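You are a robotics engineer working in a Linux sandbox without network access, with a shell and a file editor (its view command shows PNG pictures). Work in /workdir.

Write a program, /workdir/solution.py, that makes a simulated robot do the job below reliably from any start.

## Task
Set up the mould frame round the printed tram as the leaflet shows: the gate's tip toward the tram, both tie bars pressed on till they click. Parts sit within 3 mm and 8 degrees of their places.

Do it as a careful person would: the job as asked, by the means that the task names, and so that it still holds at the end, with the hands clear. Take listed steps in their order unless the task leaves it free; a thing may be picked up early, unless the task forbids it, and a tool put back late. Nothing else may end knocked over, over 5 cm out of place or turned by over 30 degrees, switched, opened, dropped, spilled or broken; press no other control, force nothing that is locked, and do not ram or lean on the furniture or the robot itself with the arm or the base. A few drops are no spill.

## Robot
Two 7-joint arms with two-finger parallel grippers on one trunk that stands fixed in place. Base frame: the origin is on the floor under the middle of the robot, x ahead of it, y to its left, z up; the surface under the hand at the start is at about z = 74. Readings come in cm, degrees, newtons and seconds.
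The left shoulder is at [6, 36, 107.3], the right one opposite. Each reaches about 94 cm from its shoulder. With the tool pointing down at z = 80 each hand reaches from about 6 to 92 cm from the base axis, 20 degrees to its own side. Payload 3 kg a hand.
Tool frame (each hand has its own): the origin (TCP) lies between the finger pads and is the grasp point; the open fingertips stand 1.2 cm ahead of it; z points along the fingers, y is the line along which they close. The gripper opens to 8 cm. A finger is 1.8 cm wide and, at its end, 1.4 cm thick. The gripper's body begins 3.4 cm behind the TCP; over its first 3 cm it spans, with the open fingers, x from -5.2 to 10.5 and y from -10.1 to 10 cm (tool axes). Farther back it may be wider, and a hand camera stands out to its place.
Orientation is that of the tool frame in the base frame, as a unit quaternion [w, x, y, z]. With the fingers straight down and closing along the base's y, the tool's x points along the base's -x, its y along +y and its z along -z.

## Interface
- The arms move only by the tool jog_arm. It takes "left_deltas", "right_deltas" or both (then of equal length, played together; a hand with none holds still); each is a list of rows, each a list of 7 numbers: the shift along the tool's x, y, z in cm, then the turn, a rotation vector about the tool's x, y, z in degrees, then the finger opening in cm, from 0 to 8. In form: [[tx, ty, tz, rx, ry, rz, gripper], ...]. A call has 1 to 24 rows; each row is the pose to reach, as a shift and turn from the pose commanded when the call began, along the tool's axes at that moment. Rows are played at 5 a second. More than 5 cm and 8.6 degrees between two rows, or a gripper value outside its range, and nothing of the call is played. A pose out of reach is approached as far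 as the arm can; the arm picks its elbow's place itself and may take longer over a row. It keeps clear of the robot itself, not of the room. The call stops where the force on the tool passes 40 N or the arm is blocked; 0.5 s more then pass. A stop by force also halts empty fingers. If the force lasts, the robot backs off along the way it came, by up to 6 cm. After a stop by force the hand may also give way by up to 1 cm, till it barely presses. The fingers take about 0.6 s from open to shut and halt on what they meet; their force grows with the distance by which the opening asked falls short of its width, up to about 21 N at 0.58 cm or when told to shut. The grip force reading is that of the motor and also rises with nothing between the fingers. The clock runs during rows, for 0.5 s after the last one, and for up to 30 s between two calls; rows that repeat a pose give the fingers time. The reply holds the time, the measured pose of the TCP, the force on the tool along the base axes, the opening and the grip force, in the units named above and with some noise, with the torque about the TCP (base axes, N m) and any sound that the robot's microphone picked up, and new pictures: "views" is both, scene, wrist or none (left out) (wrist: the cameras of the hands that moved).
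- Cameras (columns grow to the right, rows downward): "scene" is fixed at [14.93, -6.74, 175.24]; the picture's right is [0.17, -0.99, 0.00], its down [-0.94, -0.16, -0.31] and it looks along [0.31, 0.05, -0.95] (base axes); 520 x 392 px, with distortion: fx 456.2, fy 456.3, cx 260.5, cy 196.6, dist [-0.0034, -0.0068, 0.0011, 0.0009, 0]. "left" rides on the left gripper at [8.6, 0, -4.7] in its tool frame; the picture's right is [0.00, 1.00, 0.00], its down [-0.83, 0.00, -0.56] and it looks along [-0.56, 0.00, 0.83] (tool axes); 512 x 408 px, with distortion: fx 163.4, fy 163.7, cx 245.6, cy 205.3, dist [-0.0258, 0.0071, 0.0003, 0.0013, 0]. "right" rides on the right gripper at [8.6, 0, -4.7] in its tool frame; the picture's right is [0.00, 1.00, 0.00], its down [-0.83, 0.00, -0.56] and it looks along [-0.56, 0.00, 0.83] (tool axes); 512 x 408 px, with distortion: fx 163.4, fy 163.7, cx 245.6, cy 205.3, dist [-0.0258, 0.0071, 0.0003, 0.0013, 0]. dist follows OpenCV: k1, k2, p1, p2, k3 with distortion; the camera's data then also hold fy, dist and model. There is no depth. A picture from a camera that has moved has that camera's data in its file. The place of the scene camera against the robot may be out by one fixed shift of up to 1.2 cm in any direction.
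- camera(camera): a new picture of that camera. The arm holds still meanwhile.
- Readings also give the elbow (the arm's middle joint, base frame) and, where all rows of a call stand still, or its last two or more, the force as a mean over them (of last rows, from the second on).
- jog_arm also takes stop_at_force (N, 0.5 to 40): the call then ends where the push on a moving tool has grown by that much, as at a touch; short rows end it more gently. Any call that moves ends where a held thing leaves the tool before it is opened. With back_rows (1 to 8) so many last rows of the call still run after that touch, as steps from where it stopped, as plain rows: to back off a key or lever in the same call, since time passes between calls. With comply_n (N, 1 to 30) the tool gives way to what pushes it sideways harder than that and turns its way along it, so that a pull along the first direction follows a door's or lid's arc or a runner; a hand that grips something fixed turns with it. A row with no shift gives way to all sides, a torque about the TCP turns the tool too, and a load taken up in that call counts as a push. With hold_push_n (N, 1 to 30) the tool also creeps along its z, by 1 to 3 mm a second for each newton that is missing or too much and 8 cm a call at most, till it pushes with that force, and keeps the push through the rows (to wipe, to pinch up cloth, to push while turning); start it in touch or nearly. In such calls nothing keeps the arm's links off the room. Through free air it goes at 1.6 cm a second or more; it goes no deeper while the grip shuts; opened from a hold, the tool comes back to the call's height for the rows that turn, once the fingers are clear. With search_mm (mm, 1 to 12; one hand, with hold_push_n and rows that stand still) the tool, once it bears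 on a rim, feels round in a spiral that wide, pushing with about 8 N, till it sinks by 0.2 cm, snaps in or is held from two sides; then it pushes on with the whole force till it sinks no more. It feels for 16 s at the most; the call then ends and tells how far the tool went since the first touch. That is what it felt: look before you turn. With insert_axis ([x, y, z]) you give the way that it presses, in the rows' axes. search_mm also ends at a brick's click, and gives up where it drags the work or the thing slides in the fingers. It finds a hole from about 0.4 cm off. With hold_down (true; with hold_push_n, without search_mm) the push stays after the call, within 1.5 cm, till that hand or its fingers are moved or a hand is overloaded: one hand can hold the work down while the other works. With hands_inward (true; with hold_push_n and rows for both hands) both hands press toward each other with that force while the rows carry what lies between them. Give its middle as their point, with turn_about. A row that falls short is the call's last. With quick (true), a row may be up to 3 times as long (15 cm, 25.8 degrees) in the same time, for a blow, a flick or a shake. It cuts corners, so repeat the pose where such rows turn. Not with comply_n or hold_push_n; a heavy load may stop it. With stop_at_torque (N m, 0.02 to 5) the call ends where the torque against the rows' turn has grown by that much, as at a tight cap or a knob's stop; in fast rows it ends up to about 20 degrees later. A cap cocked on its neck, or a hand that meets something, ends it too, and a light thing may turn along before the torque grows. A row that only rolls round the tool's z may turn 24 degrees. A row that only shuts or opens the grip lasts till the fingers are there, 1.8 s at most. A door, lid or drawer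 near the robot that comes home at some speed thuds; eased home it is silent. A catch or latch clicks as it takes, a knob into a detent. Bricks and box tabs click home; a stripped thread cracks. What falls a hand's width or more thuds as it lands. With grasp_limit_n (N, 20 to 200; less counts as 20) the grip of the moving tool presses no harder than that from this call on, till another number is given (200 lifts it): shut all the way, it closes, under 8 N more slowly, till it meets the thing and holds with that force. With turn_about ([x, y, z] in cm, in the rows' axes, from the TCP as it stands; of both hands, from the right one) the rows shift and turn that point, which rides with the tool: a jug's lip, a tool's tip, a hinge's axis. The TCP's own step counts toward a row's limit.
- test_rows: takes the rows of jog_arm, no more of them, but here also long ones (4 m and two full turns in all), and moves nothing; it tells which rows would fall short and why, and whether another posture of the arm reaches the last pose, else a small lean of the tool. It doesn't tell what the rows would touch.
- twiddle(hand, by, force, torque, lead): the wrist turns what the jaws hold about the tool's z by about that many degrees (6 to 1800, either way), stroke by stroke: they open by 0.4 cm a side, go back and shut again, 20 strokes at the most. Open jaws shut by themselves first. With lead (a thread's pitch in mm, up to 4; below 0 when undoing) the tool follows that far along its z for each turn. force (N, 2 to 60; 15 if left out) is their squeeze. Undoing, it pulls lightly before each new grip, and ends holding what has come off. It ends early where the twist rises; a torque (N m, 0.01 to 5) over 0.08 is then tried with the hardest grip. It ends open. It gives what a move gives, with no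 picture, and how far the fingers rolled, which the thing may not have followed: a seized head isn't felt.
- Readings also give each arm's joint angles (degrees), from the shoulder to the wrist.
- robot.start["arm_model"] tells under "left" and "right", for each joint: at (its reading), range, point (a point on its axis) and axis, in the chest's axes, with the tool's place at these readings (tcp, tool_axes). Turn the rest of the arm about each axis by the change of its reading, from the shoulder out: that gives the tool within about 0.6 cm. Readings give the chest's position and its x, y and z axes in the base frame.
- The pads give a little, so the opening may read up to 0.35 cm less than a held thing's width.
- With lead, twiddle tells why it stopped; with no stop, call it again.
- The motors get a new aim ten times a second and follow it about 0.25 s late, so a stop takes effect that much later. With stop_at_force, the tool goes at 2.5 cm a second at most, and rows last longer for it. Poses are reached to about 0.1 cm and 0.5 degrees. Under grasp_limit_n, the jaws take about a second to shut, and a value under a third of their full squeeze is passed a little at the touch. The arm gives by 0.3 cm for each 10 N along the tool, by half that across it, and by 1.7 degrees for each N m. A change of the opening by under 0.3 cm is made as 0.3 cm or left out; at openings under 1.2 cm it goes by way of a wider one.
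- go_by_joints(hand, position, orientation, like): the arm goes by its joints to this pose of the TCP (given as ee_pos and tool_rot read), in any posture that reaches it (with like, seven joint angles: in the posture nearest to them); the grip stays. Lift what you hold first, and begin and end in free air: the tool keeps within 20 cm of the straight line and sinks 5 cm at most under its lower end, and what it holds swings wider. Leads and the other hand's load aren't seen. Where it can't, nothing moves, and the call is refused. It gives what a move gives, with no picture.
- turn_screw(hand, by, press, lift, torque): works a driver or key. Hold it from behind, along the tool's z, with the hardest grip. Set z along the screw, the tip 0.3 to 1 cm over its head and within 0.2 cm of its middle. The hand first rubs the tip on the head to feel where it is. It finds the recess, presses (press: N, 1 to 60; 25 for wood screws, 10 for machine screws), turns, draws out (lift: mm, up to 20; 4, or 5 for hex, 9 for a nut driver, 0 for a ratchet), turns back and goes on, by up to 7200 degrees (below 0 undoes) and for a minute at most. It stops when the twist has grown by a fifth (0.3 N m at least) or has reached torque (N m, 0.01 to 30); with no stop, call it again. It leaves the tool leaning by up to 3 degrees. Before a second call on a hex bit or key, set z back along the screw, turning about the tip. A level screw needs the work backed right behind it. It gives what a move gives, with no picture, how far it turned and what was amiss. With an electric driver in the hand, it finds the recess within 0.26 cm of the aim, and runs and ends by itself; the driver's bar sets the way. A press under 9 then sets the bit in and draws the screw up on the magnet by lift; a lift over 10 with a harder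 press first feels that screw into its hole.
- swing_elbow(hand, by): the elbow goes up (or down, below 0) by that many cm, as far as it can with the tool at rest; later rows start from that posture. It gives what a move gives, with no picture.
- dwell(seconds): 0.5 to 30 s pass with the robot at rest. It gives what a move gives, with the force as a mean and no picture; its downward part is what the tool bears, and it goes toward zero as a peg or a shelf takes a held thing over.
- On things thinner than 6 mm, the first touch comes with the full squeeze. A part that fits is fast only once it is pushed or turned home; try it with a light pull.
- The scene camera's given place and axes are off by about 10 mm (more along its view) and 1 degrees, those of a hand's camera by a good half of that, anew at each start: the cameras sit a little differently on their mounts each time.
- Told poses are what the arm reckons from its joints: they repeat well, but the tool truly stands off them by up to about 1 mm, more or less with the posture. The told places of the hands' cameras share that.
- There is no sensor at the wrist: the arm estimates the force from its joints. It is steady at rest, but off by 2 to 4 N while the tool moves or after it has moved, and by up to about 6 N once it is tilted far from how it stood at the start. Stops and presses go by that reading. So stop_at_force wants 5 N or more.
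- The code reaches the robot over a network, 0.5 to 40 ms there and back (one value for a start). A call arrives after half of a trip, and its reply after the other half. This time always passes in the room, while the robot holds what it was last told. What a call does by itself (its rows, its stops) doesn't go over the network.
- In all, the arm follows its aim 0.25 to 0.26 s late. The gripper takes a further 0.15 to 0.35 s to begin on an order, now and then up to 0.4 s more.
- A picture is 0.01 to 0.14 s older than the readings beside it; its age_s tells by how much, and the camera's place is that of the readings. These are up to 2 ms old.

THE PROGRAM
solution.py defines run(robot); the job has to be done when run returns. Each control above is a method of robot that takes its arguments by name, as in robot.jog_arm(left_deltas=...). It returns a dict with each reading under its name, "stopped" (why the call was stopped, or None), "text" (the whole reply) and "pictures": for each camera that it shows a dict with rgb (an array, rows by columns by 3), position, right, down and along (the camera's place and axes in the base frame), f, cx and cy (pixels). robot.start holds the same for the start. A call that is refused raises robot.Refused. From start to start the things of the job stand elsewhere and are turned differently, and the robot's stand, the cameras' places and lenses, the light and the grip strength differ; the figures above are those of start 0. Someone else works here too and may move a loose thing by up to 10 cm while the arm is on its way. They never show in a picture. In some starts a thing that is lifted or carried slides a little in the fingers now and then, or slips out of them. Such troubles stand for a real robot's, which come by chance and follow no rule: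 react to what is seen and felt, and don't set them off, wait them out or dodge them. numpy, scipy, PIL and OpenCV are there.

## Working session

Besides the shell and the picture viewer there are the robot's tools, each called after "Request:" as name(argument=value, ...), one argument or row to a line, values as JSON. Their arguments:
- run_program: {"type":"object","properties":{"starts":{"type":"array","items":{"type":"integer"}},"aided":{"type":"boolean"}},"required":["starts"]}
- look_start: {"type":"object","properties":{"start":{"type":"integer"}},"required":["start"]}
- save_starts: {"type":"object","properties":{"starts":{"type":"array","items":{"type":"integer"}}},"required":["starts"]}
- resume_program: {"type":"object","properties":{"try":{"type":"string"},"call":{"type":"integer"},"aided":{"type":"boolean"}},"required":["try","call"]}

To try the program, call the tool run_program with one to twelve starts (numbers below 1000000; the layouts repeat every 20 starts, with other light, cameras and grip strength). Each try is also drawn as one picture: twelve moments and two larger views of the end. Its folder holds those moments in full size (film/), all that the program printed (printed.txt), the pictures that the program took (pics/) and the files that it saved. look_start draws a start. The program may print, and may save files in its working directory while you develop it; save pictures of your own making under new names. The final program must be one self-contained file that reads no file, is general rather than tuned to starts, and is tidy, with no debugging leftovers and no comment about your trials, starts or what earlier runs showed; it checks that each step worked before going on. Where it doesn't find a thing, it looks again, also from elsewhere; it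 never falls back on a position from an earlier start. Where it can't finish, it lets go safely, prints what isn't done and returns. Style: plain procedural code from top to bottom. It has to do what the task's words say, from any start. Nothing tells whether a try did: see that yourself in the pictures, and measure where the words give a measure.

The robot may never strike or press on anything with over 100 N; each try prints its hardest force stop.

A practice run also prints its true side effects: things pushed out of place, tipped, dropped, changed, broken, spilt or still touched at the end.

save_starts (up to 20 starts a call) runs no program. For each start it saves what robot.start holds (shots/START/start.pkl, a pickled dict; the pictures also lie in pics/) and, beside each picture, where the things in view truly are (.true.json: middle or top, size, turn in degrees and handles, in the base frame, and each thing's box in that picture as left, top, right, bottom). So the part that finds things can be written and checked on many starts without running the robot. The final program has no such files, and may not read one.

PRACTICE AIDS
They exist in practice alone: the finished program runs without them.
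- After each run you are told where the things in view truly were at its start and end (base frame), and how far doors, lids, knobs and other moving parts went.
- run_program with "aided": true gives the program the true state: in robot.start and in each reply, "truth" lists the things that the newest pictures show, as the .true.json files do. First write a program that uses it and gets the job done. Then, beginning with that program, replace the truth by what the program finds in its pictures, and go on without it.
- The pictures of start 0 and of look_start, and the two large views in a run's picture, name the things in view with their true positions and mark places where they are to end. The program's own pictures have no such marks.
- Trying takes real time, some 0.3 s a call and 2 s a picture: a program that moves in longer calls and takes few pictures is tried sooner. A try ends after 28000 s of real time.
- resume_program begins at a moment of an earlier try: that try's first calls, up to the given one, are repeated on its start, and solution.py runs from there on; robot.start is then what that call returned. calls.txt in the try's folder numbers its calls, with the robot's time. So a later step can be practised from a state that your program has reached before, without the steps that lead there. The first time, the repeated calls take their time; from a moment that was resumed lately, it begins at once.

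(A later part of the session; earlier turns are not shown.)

View /workdir/v/a.png

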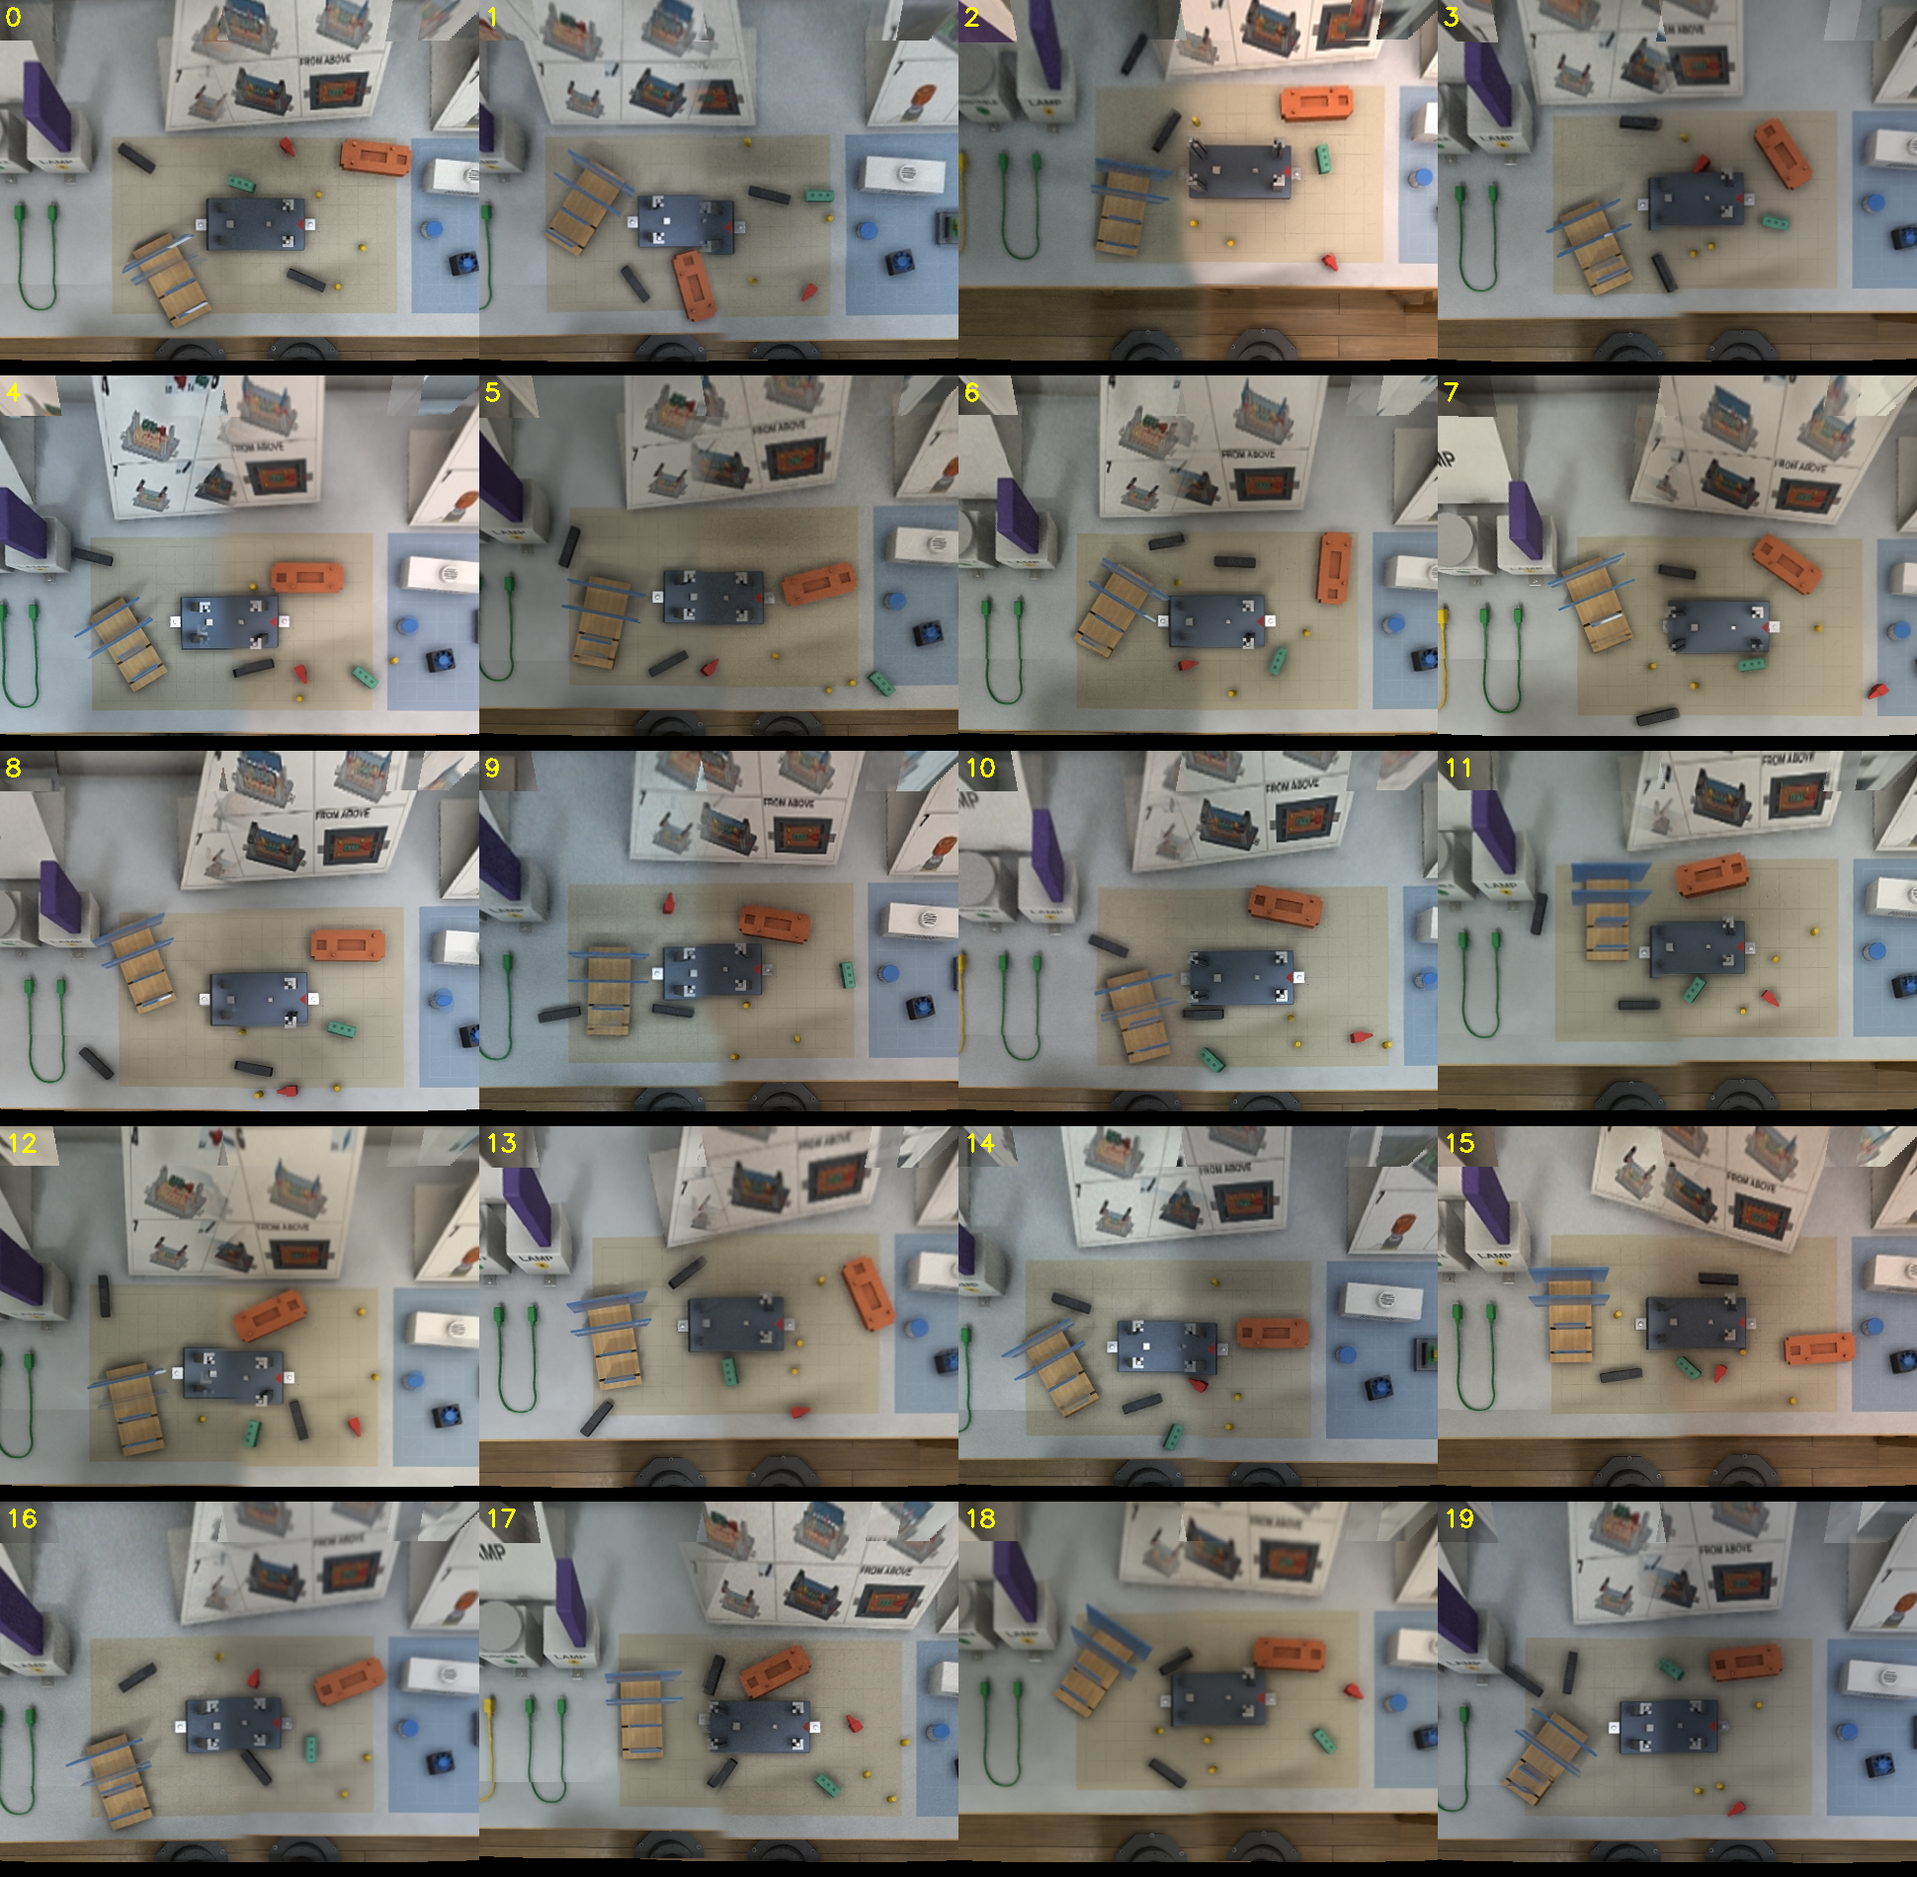

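```bash
cd /workdir && ls -la && cat lib0.py && cat main0.py && cat dev.py
```

```text
total 112
drwxr-xr-x  7 agent agent 4096 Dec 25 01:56 .
drwxr-xr-x 22 root  root  4096 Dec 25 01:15 ..
-rw-r--r--  1 agent agent 1558 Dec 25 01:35 ba.py
-rw-r--r--  1 agent agent 1660 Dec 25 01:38 basefit.pkl
-rw-r--r--  1 agent agent 1958 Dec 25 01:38 basefit2.pkl
-rw-r--r--  1 agent agent 1375 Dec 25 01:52 cal0.pkl
-rw-r--r--  1 agent agent 8952 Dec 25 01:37 dev.py
-rw-r--r--  1 agent agent 1813 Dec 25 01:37 fb.py
-rw-r--r--  1 agent agent  857 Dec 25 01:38 fb2.py
-rw-r--r--  1 agent agent 4768 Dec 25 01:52 fp.py
-rw-r--r--  1 agent agent 3177 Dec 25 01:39 lib0.py
-rw-r--r--  1 agent agent  297 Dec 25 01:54 main0.py
-rw-r--r--  1 agent agent  637 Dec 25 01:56 maps.py
-rw-r--r--  1 agent agent  733 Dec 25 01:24 mont.py
-rw-r--r--  1 agent agent  824 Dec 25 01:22 montage.py
-rw-r--r--  1 agent agent  449 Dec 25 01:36 o1.py
-rw-r--r--  1 agent agent  900 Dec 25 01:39 o2.py
-rw-r--r--  1 agent agent  955 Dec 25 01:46 o3.py
drwxr-xr-x  2 agent agent 4096 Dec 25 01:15 pics
drwxr-xr-x 28 agent agent 4096 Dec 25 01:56 runs
drwxr-xr-x 22 agent agent 4096 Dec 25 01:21 shots
-rw-r--r--  1 agent agent 3474 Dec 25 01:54 solution.py
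drwxr-xr-x  3 agent agent 4096 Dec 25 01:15 start0
drwxr-xr-x  2 agent agent 4096 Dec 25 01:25 v
-rw-r--r--  1 agent agent  176 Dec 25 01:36 x0.npy
import numpy as np, pickle, cv2, time
from scipy.spatial.transform import Rotation as Rot
S={}
def rot_of(q): return Rot.from_quat([q[1],q[2],q[3],q[0]]).as_matrix()
def pose(h): return np.array(S['r'][h+'_ee_pos'],float), rot_of(S['r'][h+'_tool_rot'])
def Rz(a): return Rot.from_euler('z',a,degrees=True).as_matrix()
def Ry(a): return Rot.from_euler('y',a,degrees=True).as_matrix()
def Rx(a): return Rot.from_euler('x',a,degrees=True).as_matrix()
DOWN=np.diag([-1.,1,-1])
def down(yaw=0,pitch=0): return Rz(yaw)@Ry(pitch)@DOWN
def init(robot):
    S['robot']=robot; S['r']=robot.start; S['g']={'left':8,'right':8}; S['n']=0
def move(h,p,R=None,g=None,step=4.0,ang=8.0,**kw):
    if g is not None: S['g'][h]=g
    while True:
        p0,R0=pose(h)
        if R is None: R=R0
        d=R0.T@(np.array(p,float)-p0); w=Rot.from_matrix(R0.T@R).as_rotvec(degrees=True)
        n=int(max(1,np.ceil(np.linalg.norm(d)/step),np.ceil(np.linalg.norm(w)/ang)))
        rows=[[*(d*k/n),*(w*k/n),S['g'][h]] for k in range(1,min(n,24)+1)]
        r=S['robot'].jog_arm(**{h+'_deltas':[[float(x) for x in q] for q in rows]},**kw)
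        S['r']=r
        if n<=24 or r['stopped']: return r
def snap(h,name):
    r=S['robot'].camera(camera=h)
    pic=r['pictures'][h]
    d=dict(pic); 
    if h!='scene': d['pose']=pose(h)
    d['truth']=r.get('truth')
    pickle.dump(d,open(name+'.pkl','wb'))
    cv2.imwrite(name+'.png',pic['rgb'][...,::-1])
    return r
def aim(cam,target,yaw=0):
    """tool pose so that camera at cam looks at target (in the vertical plane)"""
    cam=np.array(cam,float); v=np.array(target,float)-cam
    if np.hypot(v[0],v[1])>1e-6: yaw=np.degrees(np.arctan2(v[1],v[0]))
    el=np.degrees(np.arctan2(np.hypot(v[0],v[1]),-v[2]))
    R=down(yaw,-(el-34.2))
    return cam-R@np.array([8.6,0,-4.7]),R
def view(h,name,target,yaw,tilt=0,dist=14,off=20,roll=0,minz=82.5):
    """look at target: tool yaw, tool tilt (camera leans back if >0), target 'off' degrees above the optical axis"""
    R=Rz(yaw)@Ry(-tilt)@Rx(roll)@DOWN
    a=np.radians(34.2-off)
    ray=R@np.array([-np.sin(a),0,np.cos(a)])
    while True:
        cam=np.array(target,float)-ray*dist
        p=cam-R@np.array([8.6,0,-4.7])
        pts=np.array([[0,5,1.2],[0,-5,1.2],[3.5,10,-3.4],[3.5,-10,-3.4],[-5,10,-3.4],[-5,-10,-3.4],[10.5,2,-3.4],[10.5,-2,-3.4]])
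        if (pts@R.T+p)[:,2].min()>=minz: break
        dist+=0.3
    p0,R0=pose(h)
    move(h,[p0[0],p0[1],max(p0[2],90)],R0)
    y0=S.setdefault('yaw'+h,0)
    n=int(abs(yaw-y0)//120)+1
    for k in range(1,n): move(h,[p[0],p[1],max(p[2],90)],down(y0+(yaw-y0)*k/n))
    S['yaw'+h]=yaw
    move(h,[p[0],p[1],max(p[2],90)],R)
    r=move(h,p,R)
    S['r']=S['robot'].dwell(seconds=0.5)
    e=np.linalg.norm(pose(h)[0]-p)
    if e>0.3 or r['stopped']: print(name,'off',e,r['stopped'])
    snap(h,name)
def settle(h,p,R,n=3,show=False):
    for k in range(n):
        move(h,p,R)
        q,Q=pose(h); e=q-p; a=Rot.from_matrix(Q@R.T).as_rotvec(degrees=True)
        if show: print(k,e.round(2),a.round(2),S['r'][h+'_wrist_force'])
def grip(h,g,**kw):
    S['g'][h]=g
    S['r']=S['robot'].jog_arm(**{h+'_deltas':[[0,0,0,0,0,0,g]]*3},**kw); return S['r']
def run(robot):
    init(robot)
    move('left',[44,40,106],down())
    move('right',[44,-14,102],down())
    move('left',[44,20,102],down())
    snap('right','r0'); snap('left','l0')
    move('right',[60,-10,104],down()); move('left',[60,24,104],down())
    snap('right','r1'); snap('left','l1')
import numpy as np, cv2, pickle, glob
from scipy.spatial.transform import Rotation as Rot
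from scipy.optimize import least_squares
def load(f): return pickle.load(open(f,'rb'))
def orth(M):
    u,_,v=np.linalg.svd(M); return u@v
def camRC(p,x=np.zeros(6)):
    R=orth(np.c_[p['right'],p['down'],p['along']]); C=np.array(p['position'],float)
    return R@Rot.from_rotvec(x[3:6]).as_matrix(), C+R@x[:3]
def K(p): return np.array([[p['f'],0,p['cx']],[0,p['fy'],p['cy']],[0,0,1.]])
def projc(p,Q,di=np.zeros(4)):
    x=Q[...,0]/Q[...,2]; y=Q[...,1]/Q[...,2]; k1,k2,p1,p2,k3=p['dist']; k1=k1+di[3]
    r=x*x+y*y; g=1+k1*r+k2*r*r+k3*r**3
    return np.stack([(p['f']+di[0])*(x*g+2*p1*x*y+p2*(r+2*x*x))+p['cx']+di[1],(p['fy']+di[0])*(y*g+p1*(r+2*y*y)+2*p2*x*y)+p['cy']+di[2]],-1)
def proj(p,P,x=np.zeros(6)):
    R,C=camRC(p,x); return projc(p,(P-C)@R,x[6:10] if len(x)>6 else np.zeros(4))
def rays(p,uv,x=np.zeros(6)):
    R,C=camRC(p,x)
    n=cv2.undistortPointsIter(np.array(uv,float).reshape(-1,1,2),K(p),np.array(p['dist']),None,None,(3,50,1e-9)).reshape(-1,2)
    d=np.c_[n,np.ones(len(n))]@R.T
    return C,d/np.linalg.norm(d,axis=1)[:,None]
def ortho(p,x,z,x0,x1,y0,y1,res):
    X,Y=np.meshgrid(np.arange(x1,x0,-res),np.arange(y1,y0,-res),indexing='ij')
    P=np.stack([X,Y,np.full_like(X,z)],-1)
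    R,C=camRC(p,x); Q=(P-C)@R
    uv=proj(p,P,x).astype(np.float32); uv[Q[...,2]<0.3*np.linalg.norm(Q,axis=-1)]=-10
    return cv2.remap(p['rgb'],uv[...,0],uv[...,1],cv2.INTER_CUBIC),uv

def rect(x0,x1,y0,y1,z): return np.array([[x0,y0,z],[x1,y0,z],[x1,y1,z],[x0,y1,z]],float)
def ring(x,y,r,z,n=16):
    a=np.arange(n)*2*np.pi/n; return np.c_[x+r*np.cos(a),y+r*np.sin(a),np.full(n,z)]
def box(x0,x1,y0,y1,z0,z1): return (rect(x0,x1,y0,y1,z0),rect(x0,x1,y0,y1,z1))
def verts(solids): return np.vstack([np.vstack(s) for s in solids])
def build(solids,gap=0.2,floor=True):
    planes=[];E=[];o=0
    for A,B in solids:
        n=len(A); c=np.vstack([A,B]).mean(0)
        faces=[np.array([A[i],A[(i+1)%n],B[(i+1)%n],B[i]]) for i in range(n)]+[A,B]
        N=[]
        for F in faces:
            m=F.mean(0); v=np.cross(F-m,np.roll(F,-1,0)-m).sum(0); v/=np.linalg.norm(v)
            v=v*np.sign(v@(m-c)); N.append([*v,-v@m])
        N=np.array(N); planes.append(N)
        for i in range(n):
            j=(i+1)%n
            E+=[(o+i,o+j,N[i,:3],N[n,:3]),(o+n+i,o+n+j,N[i,:3],N[n+1,:3]),(o+i,o+n+i,N[i,:3],N[i-1 if i else n-1,:3])]
        o+=2*n
    V=verts(solids); S=[]
    for i,j,a,b in E:
        L=np.linalg.norm(V[j]-V[i]); k=max(1,int(L/gap))
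        if L<0.08: continue
        for s in (np.arange(k)+1)/(k+1): S.append([i,j,s,*a,*b])
    S=np.array(S); i=S[:,0].astype(int); j=S[:,1].astype(int); s=S[:,2:3]; a=S[:,3:6]; b=S[:,6:9]
    P=V[i]*(1-s)+V[j]*s
    def inside(Q): return np.any([(Q@N[:,:3].T+N[:,3]).max(1)<0 for N in planes],0)
    def unit(v): return v/np.linalg.norm(v,axis=1)[:,None]
    c=(a*b).sum(1)[:,None]
    ia=unit(-(b-c*a)); ib=unit(-(a-c*b))
    keep=~(inside(P+.01*a+.01*ia)|inside(P+.01*b+.01*ib)|inside(P+.01*(a+b)))
    m=dict(i=i,j=j,s=s,a=a,b=b,P=P,T=unit(V[j]-V[i]),sharp=c[:,0]<0.8)
    m={k:v[keep] for k,v in m.items()}; m['planes']=planes
    return m
def hidden(P,eye,planes):
    D=eye-P; L=np.linalg.norm(D,axis=1); D=D/L[:,None]; out=np.zeros(len(P),bool)
    for N in planes:
        h=P@N[:,:3].T+N[:,3]+0.004; r=D@N[:,:3].T; r[abs(r)<1e-9]=1e-9
        t=-h/r
        t0=np.where(r<0,t,0).max(1); t1=np.minimum(np.where(r>0,t,1e9).min(1),L)
        out|=t1>t0+1e-4
    return out
def visible(m,eye,sil=False):
    D=eye-m['P']; D/=np.linalg.norm(D,axis=1)[:,None]
    fa=(D*m['a']).sum(1); fb=(D*m['b']).sum(1)
    ok=(fa*fb<0)
    if not sil: ok|=(m['sharp']&(np.minimum(fa,fb)>0.15))
    idx=np.nonzero(ok)[0]
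    return idx[~hidden(m['P'][idx],eye,m['planes'])]
def search(img,uv,nrm,R):
    s=np.arange(-R-1,R+1.01,0.5); t=np.c_[-nrm[:,1],nrm[:,0]]
    prof=0
    for k in(-1,0,1):
        q=((uv+k*t)[:,None]+s[None,:,None]*nrm[:,None]).astype(np.float32)
        prof=prof+cv2.remap(img,q[...,0],q[...,1],cv2.INTER_CUBIC).reshape(len(uv),len(s),-1)/3
    g=np.linalg.norm(prof[:,2:]-prof[:,:-2],axis=2); s=s[1:-1]
    pk=(g[:,1:-1]>=g[:,:-2])&(g[:,1:-1]>g[:,2:])
    sc=pk*g[:,1:-1]*np.exp(-0.5*(s[1:-1]/(0.7*R))**2)
    k=sc.argmax(1)+1; n=np.arange(len(uv)); a,b,c=g[n,k-1],g[n,k],g[n,k+1]
    off=s[k]+0.25*(a-c)/np.minimum(a-2*b+c,-1e-6)
    return np.where(sc.max(1)>0,off,0),np.where(sc.max(1)>0,b,0)
def handmask():
    m=np.ones((408,512),np.uint8); m[335:]=0
    for sg in(-1,1):
        cv2.fillPoly(m,[np.array([[245+sg*52,245],[245+sg*92,245],[245+sg*190,340],[245+sg*70,340],[245+sg*52,295]])],0)
    m[:4]=0;m[:,:4]=0;m[:,-4:]=0
    return m
HM=handmask()
def pose6(q):
    return Rot.from_rotvec(q[3:6]).as_matrix(),np.array(q[:3])
def measure(p,x,m,Ro,to,R,sil=False,mask=HM,img=None,sel=None):
    Rc,C=camRC(p,x); idx=visible(m,Ro.T@(C-to),sil)
    if sel is not None: idx=idx[sel[idx]]
    W=m['P'][idx]@Ro.T+to
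    Q=(W-C)@Rc; ok=Q[:,2]>0.35*np.linalg.norm(Q,axis=1); idx=idx[ok]; W=W[ok]
    uv=proj(p,W,x); t=proj(p,W+0.01*m['T'][idx]@Ro.T,x)-uv
    u=np.round(uv).astype(int); ok=(u[:,0]>=0)&(u[:,0]<512)&(u[:,1]>=0)&(u[:,1]<408)
    ok[ok]=mask[u[ok,1],u[ok,0]]>0
    ok&=np.linalg.norm(t,axis=1)>0.03
    idx,uv,t=idx[ok],uv[ok],t[ok]
    if len(idx)==0: return idx,uv,uv,np.zeros(0)
    n=np.c_[-t[:,1],t[:,0]]/np.linalg.norm(t,axis=1)[:,None]
    off,g=search(p['rgb'].astype(np.float32) if img is None else img,uv,n,R)
    return idx,uv+off[:,None]*n,n,np.clip((g-5)/25,0,1)
def overlay(p,x,items,sc=4,pad=15,size=None):
    im=cv2.resize(p['rgb'],None,fx=sc,fy=sc,interpolation=cv2.INTER_CUBIC); U=[]
    for m,Ro,to in items:
        Rc,C=camRC(p,x); idx=visible(m,Ro.T@(C-to))
        uv=proj(p,m['P'][idx]@Ro.T+to,x); U.append(uv)
        for q in (uv+0.5)*sc-0.5:
            if abs(q).max()<1e4: cv2.circle(im,(int(q[0]*16),int(q[1]*16)),14,(0,255,255),-1,cv2.LINE_AA,4)
    U=np.vstack(U); a=np.maximum(U.min(0)-pad,0)*sc; b=np.minimum(U.max(0)+pad,[512,408])*sc
    return im[int(a[1]):int(b[1]),int(a[0]):int(b[0])]
def tile(ims,cols,f,W=None):
    ims=[i for i in ims if i.size]
    if W: ims=[cv2.resize(i,None,fx=W/max(i.shape[:2]),fy=W/max(i.shape[:2]),interpolation=cv2.INTER_AREA) for i in ims]
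    H=max(i.shape[0] for i in ims); W=max(i.shape[1] for i in ims)
    ims=[cv2.copyMakeBorder(i,0,H-i.shape[0],0,W-i.shape[1],0) for i in ims]
    while len(ims)%cols: ims.append(ims[0]*0)
    cv2.imwrite(f,np.vstack([np.hstack(ims[i:i+cols]) for i in range(0,len(ims),cols)])[...,::-1])
def fitall(P,fn,dims,free,q,qfree,x,xfree,Rs,sil=False,perview=0,selfn=None,gap=0.2,mask=HM):
    """fit model dims, object pose q (xyz,yaw) and the camera x"""
    dims=dict(dims); q=np.array(q,float); x=np.array(x,float); pv=np.zeros((len(P),3))
    for R in Rs:
        m=build(fn(**dims),gap); Ro=Rot.from_euler('z',q[3]).as_matrix()
        sel=selfn(m) if selfn else None
        obs=[measure(p,x,m,Ro,q[:3]+pv[k],R,sil,sel=sel,mask=mask) for k,p in enumerate(P)]
        v0=np.r_[[dims[k] for k in free],q[qfree],x[xfree],pv.ravel() if perview else []]
        def un(v):
            d=dict(dims); d.update(zip(free,v)); o=len(free)
            q2=q.copy(); q2[qfree]=v[o:o+len(qfree)]; o+=len(qfree)
            x2=x.copy(); x2[xfree]=v[o:o+len(xfree)]; o+=len(xfree)
            return d,q2,x2,(v[o:].reshape(-1,3) if perview else pv)
        def res(v):
            d,q2,x2,pv2=un(v); V=verts(fn(**d)); W=(V[m['i']]*(1-m['s'])+V[m['j']]*m['s'])@Rot.from_euler('z',q2[3]).as_matrix().T+q2[:3]
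            return np.concatenate([((proj(p,W[o[0]]+pv2[k],x2)-o[1])*o[2]).sum(1) for k,(p,o) in enumerate(zip(P,obs))])
        w0=np.concatenate([o[3] for o in obs]); v=v0
        J=np.array([(res(v+1e-4*e)-res(v))/1e-4 for e in np.eye(len(v))]).T if not perview else None
        if perview:
            r0=res(v); nb=len(v)-pv.size; J=np.zeros((len(r0),len(v)))
            for k in range(nb): J[:,k]=(res(v+1e-4*np.eye(len(v))[k])-r0)/1e-4
            vi=np.concatenate([np.full(len(o[0]),k) for k,o in enumerate(obs)])
            for a in range(3):
                e=np.zeros(len(v)); e[nb+a::3]=1; J[np.arange(len(r0)),nb+3*vi+a]=(res(v+1e-4*e)-r0)/1e-4
        r0=res(v0); dv=np.zeros(len(v)); L=np.full(len(v),1.0); tgt=np.zeros(len(v))
        if perview: L[-pv.size:]=1/perview**2; tgt[-pv.size:]=-pv.ravel()
        if len(x)>6:
            o=len(free)+len(qfree)
            for k,a in enumerate(xfree):
                if 6<=a<9: L[o+k]=1e-3
        for it in range(8):
            r=r0+J@dv; w=w0/(1+(r/(0.2*R))**2)
            dv=np.linalg.solve(J.T@(J*w[:,None])+np.diag(L),-J.T@(w*r0)+L*tgt)
        dims,q,x,pv=un(v0+dv)
    print('med',np.median(abs(r[w0>0.5])).round(3),len(r),{k:round(float(dims[k]),3) for k in free},q[:3].round(3),np.degrees(q[3]).round(2),x[:3].round(3),np.degrees(x[3:6]).round(2),x[6:].round(3))
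    return dims,q,x,pv
```

```bash
cd /workdir && cat fp.py && cat maps.py && cat mont.py && ls runs shots/0 shots/0/* && cat shots/0/pics/000_scene.true.json | head -150
```

```text
from dev import *
np.set_printoptions(suppress=True,linewidth=200)
def base(pu,pv,ph,u0,u1,u2,u3,v0,v1,v2,v3,H,ch,cd,su,sv,sw,sh,sc,st,a,aw,ah,ac,b,bw,bh,bc,tu,tv,th,r0,r1,rv,ue,ve):
    S=[box(-pu,pu,-pv,pv,0,ph),box(a-aw,a+aw,-aw,aw,ph,ah),box(b-bw,b+bw,-bw,bw,ph,bh),box(-tu,tu,-tv,tv,0,th)]
    S+=[(rect(a-aw,a+aw,-aw,aw,ah),rect(a-ac,a+ac,-ac,ac,ah+.15)),(rect(b-bw,b+bw,-bw,bw,bh),rect(b-bc,b+bc,-bc,bc,bh+.15))]
    T=np.array([[r0,0,ph+.02],[r1,rv,ph+.02],[r1,-rv,ph+.02]]); S.append((T-[0,0,.3],T))
    h=H-cd
    post=[box(u0,u1,v0,v1,ph,h),box(u0,u3,v2,v3,ph,h),box(u2,u3,v0,v2,ph,h),box(ue,u2+ch,ve,v2+ch,ph,H),
      (rect(u0,u1,v0,v1,h),rect(u0,u1-ch,v0,v1-ch,H)),(rect(u0,u3,v2,v3,h),rect(u0,u3,v2+ch,v3,H)),(rect(u2,u3,v0,v3,h),rect(u2+ch,u3,v0,v3,H)),
      box(su-sw,su+sw,sv-sw,sv+sw,H,sh),(rect(su-sw,su+sw,sv-sw,sv+sw,sh),rect(su-sc,su+sc,sv-sc,sv+sc,st))]
    for i in(-1,1):
        for j in(-1,1): S+=[(A*[i,j,1],B*[i,j,1]) for A,B in post]
    return S
def rr(x0,x1,y0,y1,z,c): return np.array([[x0+c,y0,z],[x1-c,y0,z],[x1,y0+c,z],[x1,y1-c,z],[x1-c,y1,z],[x0+c,y1,z],[x0,y1-c,z],[x0,y0+c,z]],float)
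def bed(L,W,l,w,H,t0,t1,tw,td,g0,g1,gw,gd,s0,s1,sv,sr,sh,sc,st):
    S=[box(-l,l,tw,W,0,H),box(-l,l,-W,-tw,0,H),box(-L,t0,-w,w,0,H),box(t1,g0,-w,w,0,H),box(g1,L,-w,w,0,H),box(g0,g1,gw,w,0,H),box(g0,g1,-w,-gw,0,H),box(t0,t1,-w,w,0,td),box(g0,g1,-w,w,0,gd)]
    for x,y in[(s0,sv),(s0,-sv),(s1,sv)]: S+=[(ring(x,y,sr,H),ring(x,y,sr,sh)),(ring(x,y,sr,sh),ring(x,y,sc,st))]
    return S
def cone(r,h,r2,h2): return [(ring(0,0,r,0,24),ring(0,0,r,h,24)),(ring(0,0,r,h,24),ring(0,0,r2,h2,24))]
def tram(L,W,h,l,w,H,c,lb,wb,hb): return [(rr(-lb,lb,-wb,wb,0,c),rr(-L,L,-W,W,hb,c)),(rr(-L,L,-W,W,hb,c),rr(-L,L,-W,W,h,c)),(rr(-L,L,-W,W,h,c),rr(-l,l,-w,w,H,c))]+[box(x-.32,x+.32,-.32,.32,H,H+.15) for x in(-1.4,0,1.4)]
def gate(W,H,c,wb,hb,tip,w0,z0,z1,w1,z2,z3):
    f=lambda x,w,a,b:np.array([[x,-w,a],[x,w,a],[x,w,b],[x,-w,b]])
    return [(rr(-wb,wb,-wb,wb,0,c),rr(-W,W,-W,W,hb,c)),(rr(-W,W,-W,W,hb,c),rr(-W,W,-W,W,H,c)),(f(-W,w0,z0,z1),f(tip,w1,z2,z3))]
def tie(L,W,H): return [box(-W,W,-L,L,0,H)]
def wall(L,W,H): return [box(-L,L,-W,W,0,H)]
L4=lambda s:[load(f'runs/004_start0/{n}.pkl') for n in s.split()]
L7=lambda s:[load(f'runs/007_start0/{n}.pkl') for n in s.split()]
L5=lambda s:[load(f'runs/005_start0/{n}.pkl') for n in s.split()]
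if __name__=='__main__':
    D,q,x,pv=load('basefit2.pkl')
    D.update(ch=.14,cd=.3,ue=6.86,ve=2.76,ah=1.7,bh=1.7,ac=.6,bc=.33)
    sel=lambda m:m['P'][:,2]>0.1
    P=[load(f) for f in sorted(glob.glob('runs/004_start0/b??.pkl'))]+L4('gate3 gate4 gate5 cone2 cone3 cone4 cone5 bed4')+L7('gate_held tram_pre tram_held')
    D,q,x,pv=fitall(P,base,D,list(D),q,[0,1,3],x,[0,1,2,3,4,5],[1.5]*6,selfn=sel,perview=0.03)
    PL=[load(f) for f in sorted(glob.glob('runs/007_start0/b??.pkl'))]
    xl=np.r_[np.zeros(6),x[6:]]
    _,ql,xl,_=fitall(PL,base,D,[],q,[0,1,3],xl,[0,1,2,3,4,5],[8,8,6,5,4,3,2,1.5,1.5],selfn=sel)
    _,ql,xl,_=fitall(PL,base,D,list(D),ql,[0,1,3],xl,[0,1,2,3,4,5],[1.5]*4,selfn=sel,perview=0.03)
    pickle.dump((D,q,x,ql,xl),open('cal0.pkl','wb'))
    ims=[]
    def go(P,fn,D,q,x,sel,first=[],show=3,Rs=[2,2,1.5,1.5,1.5],fix=[]):
        D,q,_,_=fitall(P,fn,D,first,q,[0,1,3],x,[],[4,3,2],selfn=sel,gap=0.1)
        D,q,_,pv=fitall(P,fn,D,[k for k in D if k not in fix],q,[0,1,3],x,[],Rs,selfn=sel,gap=0.1,perview=0.015)
        m=build(fn(**D),0.1); Ro=Rot.from_euler('z',q[3]).as_matrix()
        ims.extend(overlay(P[k],x,[(m,Ro,q[:3]+pv[k])],sc=8,pad=6) for k in range(show))
    r=np.radians
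    go(L4('bed0 bed3 bed4 bed1 bed2 bed5 gate2 gate3')+L7('gate_pre gate_held'),bed,dict(L=6.92,W=2.85,l=6.22,w=2.12,H=1.7,t0=-3.22,t1=2.02,tw=1.02,td=1.2,g0=4.07,g1=5.92,gw=.92,gd=1.2,s0=-4.6,s1=2.8,sv=1.8,sr=.36,sh=2.15,sc=.26,st=2.3),[66.2,-24.2,74,r(-96)],x,None)
    go(L4('cone0 cone3 cone1 cone2 cone4 cone5')+L5('cone_pre'),cone,dict(r=.7,h=1.1,r2=.45,h2=1.7),[48.1,-21.7,74,0],x,None)
    go(L7('gate_at')+L4('b20 gate3 gate4 b18 b19 b01 b00 b15 b16 gate2')+L7('tram_pre gate_pre'),tram,dict(L=2.6,W=1,h=1.7,l=2.3,w=.65,H=2.05,c=.1,lb=2.5,wb=.9,hb=.15),[60.8,2.5,74,r(73)],x,None)
    go(L4('gate1 gate0 b12 gate2 gate3 gate4 gate5 b13 b14')+L7('gate_pre'),gate,dict(W=.9,H=1.9,c=.1,wb=.8,hb=.15,tip=-2.85,w0=.72,z0=.6,z1=1.8,w1=.28,z2=.9,z3=1.45),[68.6,-6.2,74,r(36)],x,None)
    go(L7('tie1 tie4 tie2 tie5 tie0 tie3')+L5('tie_pre'),tie,dict(L=4.05,W=.9,H=1.25),[41.5,-10.3,74,r(-24)],x,None)
    go(L7('w0 w1 w3 w2 w4 w5 wall_pre'),wall,dict(L=6.8,W=.2,H=5.1),[47.7,20.3,74.8,r(-62)],xl,lambda m:(m['P'][:,2]>1.2)|(abs(m['P'][:,0])>4.2))
    go(L7('w7 w3 w4 w8 w9 w5'),wall,dict(L=2.7,W=.2,H=5.1),[35.5,13.9,74.8,r(-62)],xl,lambda m:(m['P'][:,2]>1.2))
    tile(ims,6,'v/a.png',330)
from dev import *
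x=np.r_[np.zeros(6),0,-.5,-.5,0]
ims=[]
for s in range(20):
    d=glob.glob(f'runs/00[89]_start{s}')[0]
    acc=0;W=0
    for n in ['r0','l0','r1','l1']:
        p=load(f'{d}/{n}.pkl'); im,uv=ortho(p,x,74,22,98,-45,52,0.2)
        ok=cv2.remap(HM,uv[...,0],uv[...,1],cv2.INTER_NEAREST)>0
        X,Y=np.meshgrid(np.arange(98,22,-.2),np.arange(52,-45,-.2),indexing='ij')
        w=ok/(100+(X-p['position'][0])**2+(Y-p['position'][1])**2)**8
        acc=acc+im*w[...,None];W=W+w
    im=(acc/(W[...,None]+1e-99)).astype(np.uint8); cv2.putText(im,str(s),(5,25),0,0.8,(255,255,0),2)
    ims.append(im)
tile(ims,4,'v/a.png')
import sys, cv2, numpy as np
out=sys.argv[1]; cols=int(sys.argv[2]); sc=float(sys.argv[3])
ims=[]
for f in sys.argv[4:]:
    crop=None
    if ':' in f:
        f,c=f.split(':'); crop=[int(x) for x in c.split(',')]
    im=cv2.imread(f)
    if crop: im=im[crop[1]:crop[3],crop[0]:crop[2]]
    im=cv2.resize(im,None,fx=sc,fy=sc,interpolation=cv2.INTER_CUBIC if sc>=1 else cv2.INTER_AREA)
    cv2.putText(im,f.split('/')[-1],(3,14),0,0.5,(0,255,255),1)
    ims.append(im)
H=max(i.shape[0] for i in ims); W=max(i.shape[1] for i in ims)
ims=[cv2.copyMakeBorder(i,0,H-i.shape[0],0,W-i.shape[1],0) for i in ims]
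while len(ims)%cols: ims.append(ims[0]*0)
cv2.imwrite(out,np.vstack([np.hstack(ims[i:i+cols]) for i in range(0,len(ims),cols)]))
shots/0/start.pkl

runs:
002_start1
003_start0
004_start0
005_start0
006_start0
007_start0
008_start0
008_start1
008_start2
008_start3
008_start4
008_start5
008_start6
008_start7
008_start8
008_start9
009_start10
009_start11
009_start12
009_start13
009_start14
009_start15
009_start16
009_start17
009_start18
009_start19

shots/0:
pics
start.pkl

shots/0/pics:
000_left.json
000_left.png
000_left.true.json
000_right.json
000_right.png
000_right.true.json
000_scene.json
000_scene.png
000_scene.true.json
{"time_s": 0.0, "things": [{"name": "parting bed", "centre": [66.2, -24.2, 75.1], "size": [13.9, 5.7, 2.3], "yaw": -96.0, "tilt": 0, "foot_top_z": [74.0, 76.3], "box": [329, 118, 390, 154]}, {"name": "printed tram", "centre": [60.8, 2.5, 75.1], "size": [5.2, 2.0, 2.2], "yaw": 73.0, "tilt": 0, "foot_top_z": [74.0, 76.1], "box": [237, 128, 259, 146]}, {"name": "pouring gate", "centre": [67.8, -6.8, 74.9], "size": [3.8, 1.8, 1.9], "yaw": 36.0, "tilt": 0, "foot_top_z": [74.0, 75.9], "box": [283, 109, 295, 124]}, {"name": "locating cone", "centre": [58.8, -12.8, 74.8], "size": [1.4, 1.4, 1.7], "yaw": -63.0, "tilt": 0, "foot_top_z": [74.0, 75.7], "box": [306, 153, 312, 159]}, {"name": "locating cone", "centre": [40.1, -16.6, 74.8], "size": [1.4, 1.4, 1.7], "yaw": 0.0, "tilt": 0, "foot_top_z": [74.0, 75.7], "box": [310, 229, 317, 236]}, {"name": "locating cone", "centre": [48.1, -21.7, 74.8], "size": [1.4, 1.4, 1.7], "yaw": -35.0, "tilt": 0, "foot_top_z": [74.0, 75.7], "box": [336, 201, 343, 207]}, {"name": "long mould wall", "centre": [47.7, 20.3, 77.3], "size": [13.6, 0.4, 5.1], "yaw": -62.0, "tilt": 0, "foot_top_z": [74.8, 79.9], "box": [130, 158, 192,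 183]}, {"name": "long mould wall", "centre": [43.6, 18.2, 77.3], "size": [13.6, 0.4, 5.1], "yaw": -62.0, "tilt": 0, "foot_top_z": [74.8, 79.9], "box": [135, 176, 196, 201]}, {"name": "short mould wall", "centre": [39.5, 16.0, 77.3], "size": [5.4, 0.4, 5.1], "yaw": -62.0, "tilt": 0, "foot_top_z": [74.8, 79.9], "box": [157, 200, 184, 214]}, {"name": "short mould wall", "centre": [35.5, 13.9, 77.3], "size": [5.4, 0.4, 5.1], "yaw": -62.0, "tilt": 0, "foot_top_z": [74.8, 79.9], "box": [163, 219, 190, 232]}, {"name": "tie bar", "centre": [66.0, 24.0, 74.6], "size": [1.8, 8.1, 1.3], "yaw": -35.0, "tilt": 0, "foot_top_z": [74.0, 75.3], "box": [162, 98, 181, 118]}, {"name": "tie bar", "centre": [41.5, -10.3, 74.6], "size": [1.8, 8.1, 1.3], "yaw": -24.0, "tilt": 0, "foot_top_z": [74.0, 75.3], "box": [271, 210, 304, 236]}, {"name": "slotted block", "centre": [41.6, 17.1, 74.9], "size": [8.0, 17.6, 1.8], "yaw": -62.0, "tilt": 0, "foot_top_z": [74.0, 75.8], "box": [147, 169, 198, 242]}, {"name": "green plug", "centre": [55.2, 40.7, 74.7], "size": [1.4, 1.4, 4.8], "yaw": -90.0, "tilt": 90, "foot_top_z": [74.0, 75.4]}, {"name": "green lead", "centre": [43.6, 44.0, 74.3], "corners": [[36.4, 45.8, 74.2], [36.3, 41.4, 74.2], [53.0, 40.7, 74.7], [53.0, 47.3, 74.7]], "top_z": 74.7, "box": [42, 141, 88, 207]}, {"name": "green plug", "centre": [55.2, 47.3, 74.7], "size": [1.4, 1.4, 4.8], "yaw": -90.0, "tilt": 90, "foot_top_z": [74.0, 75.4]}]}
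```

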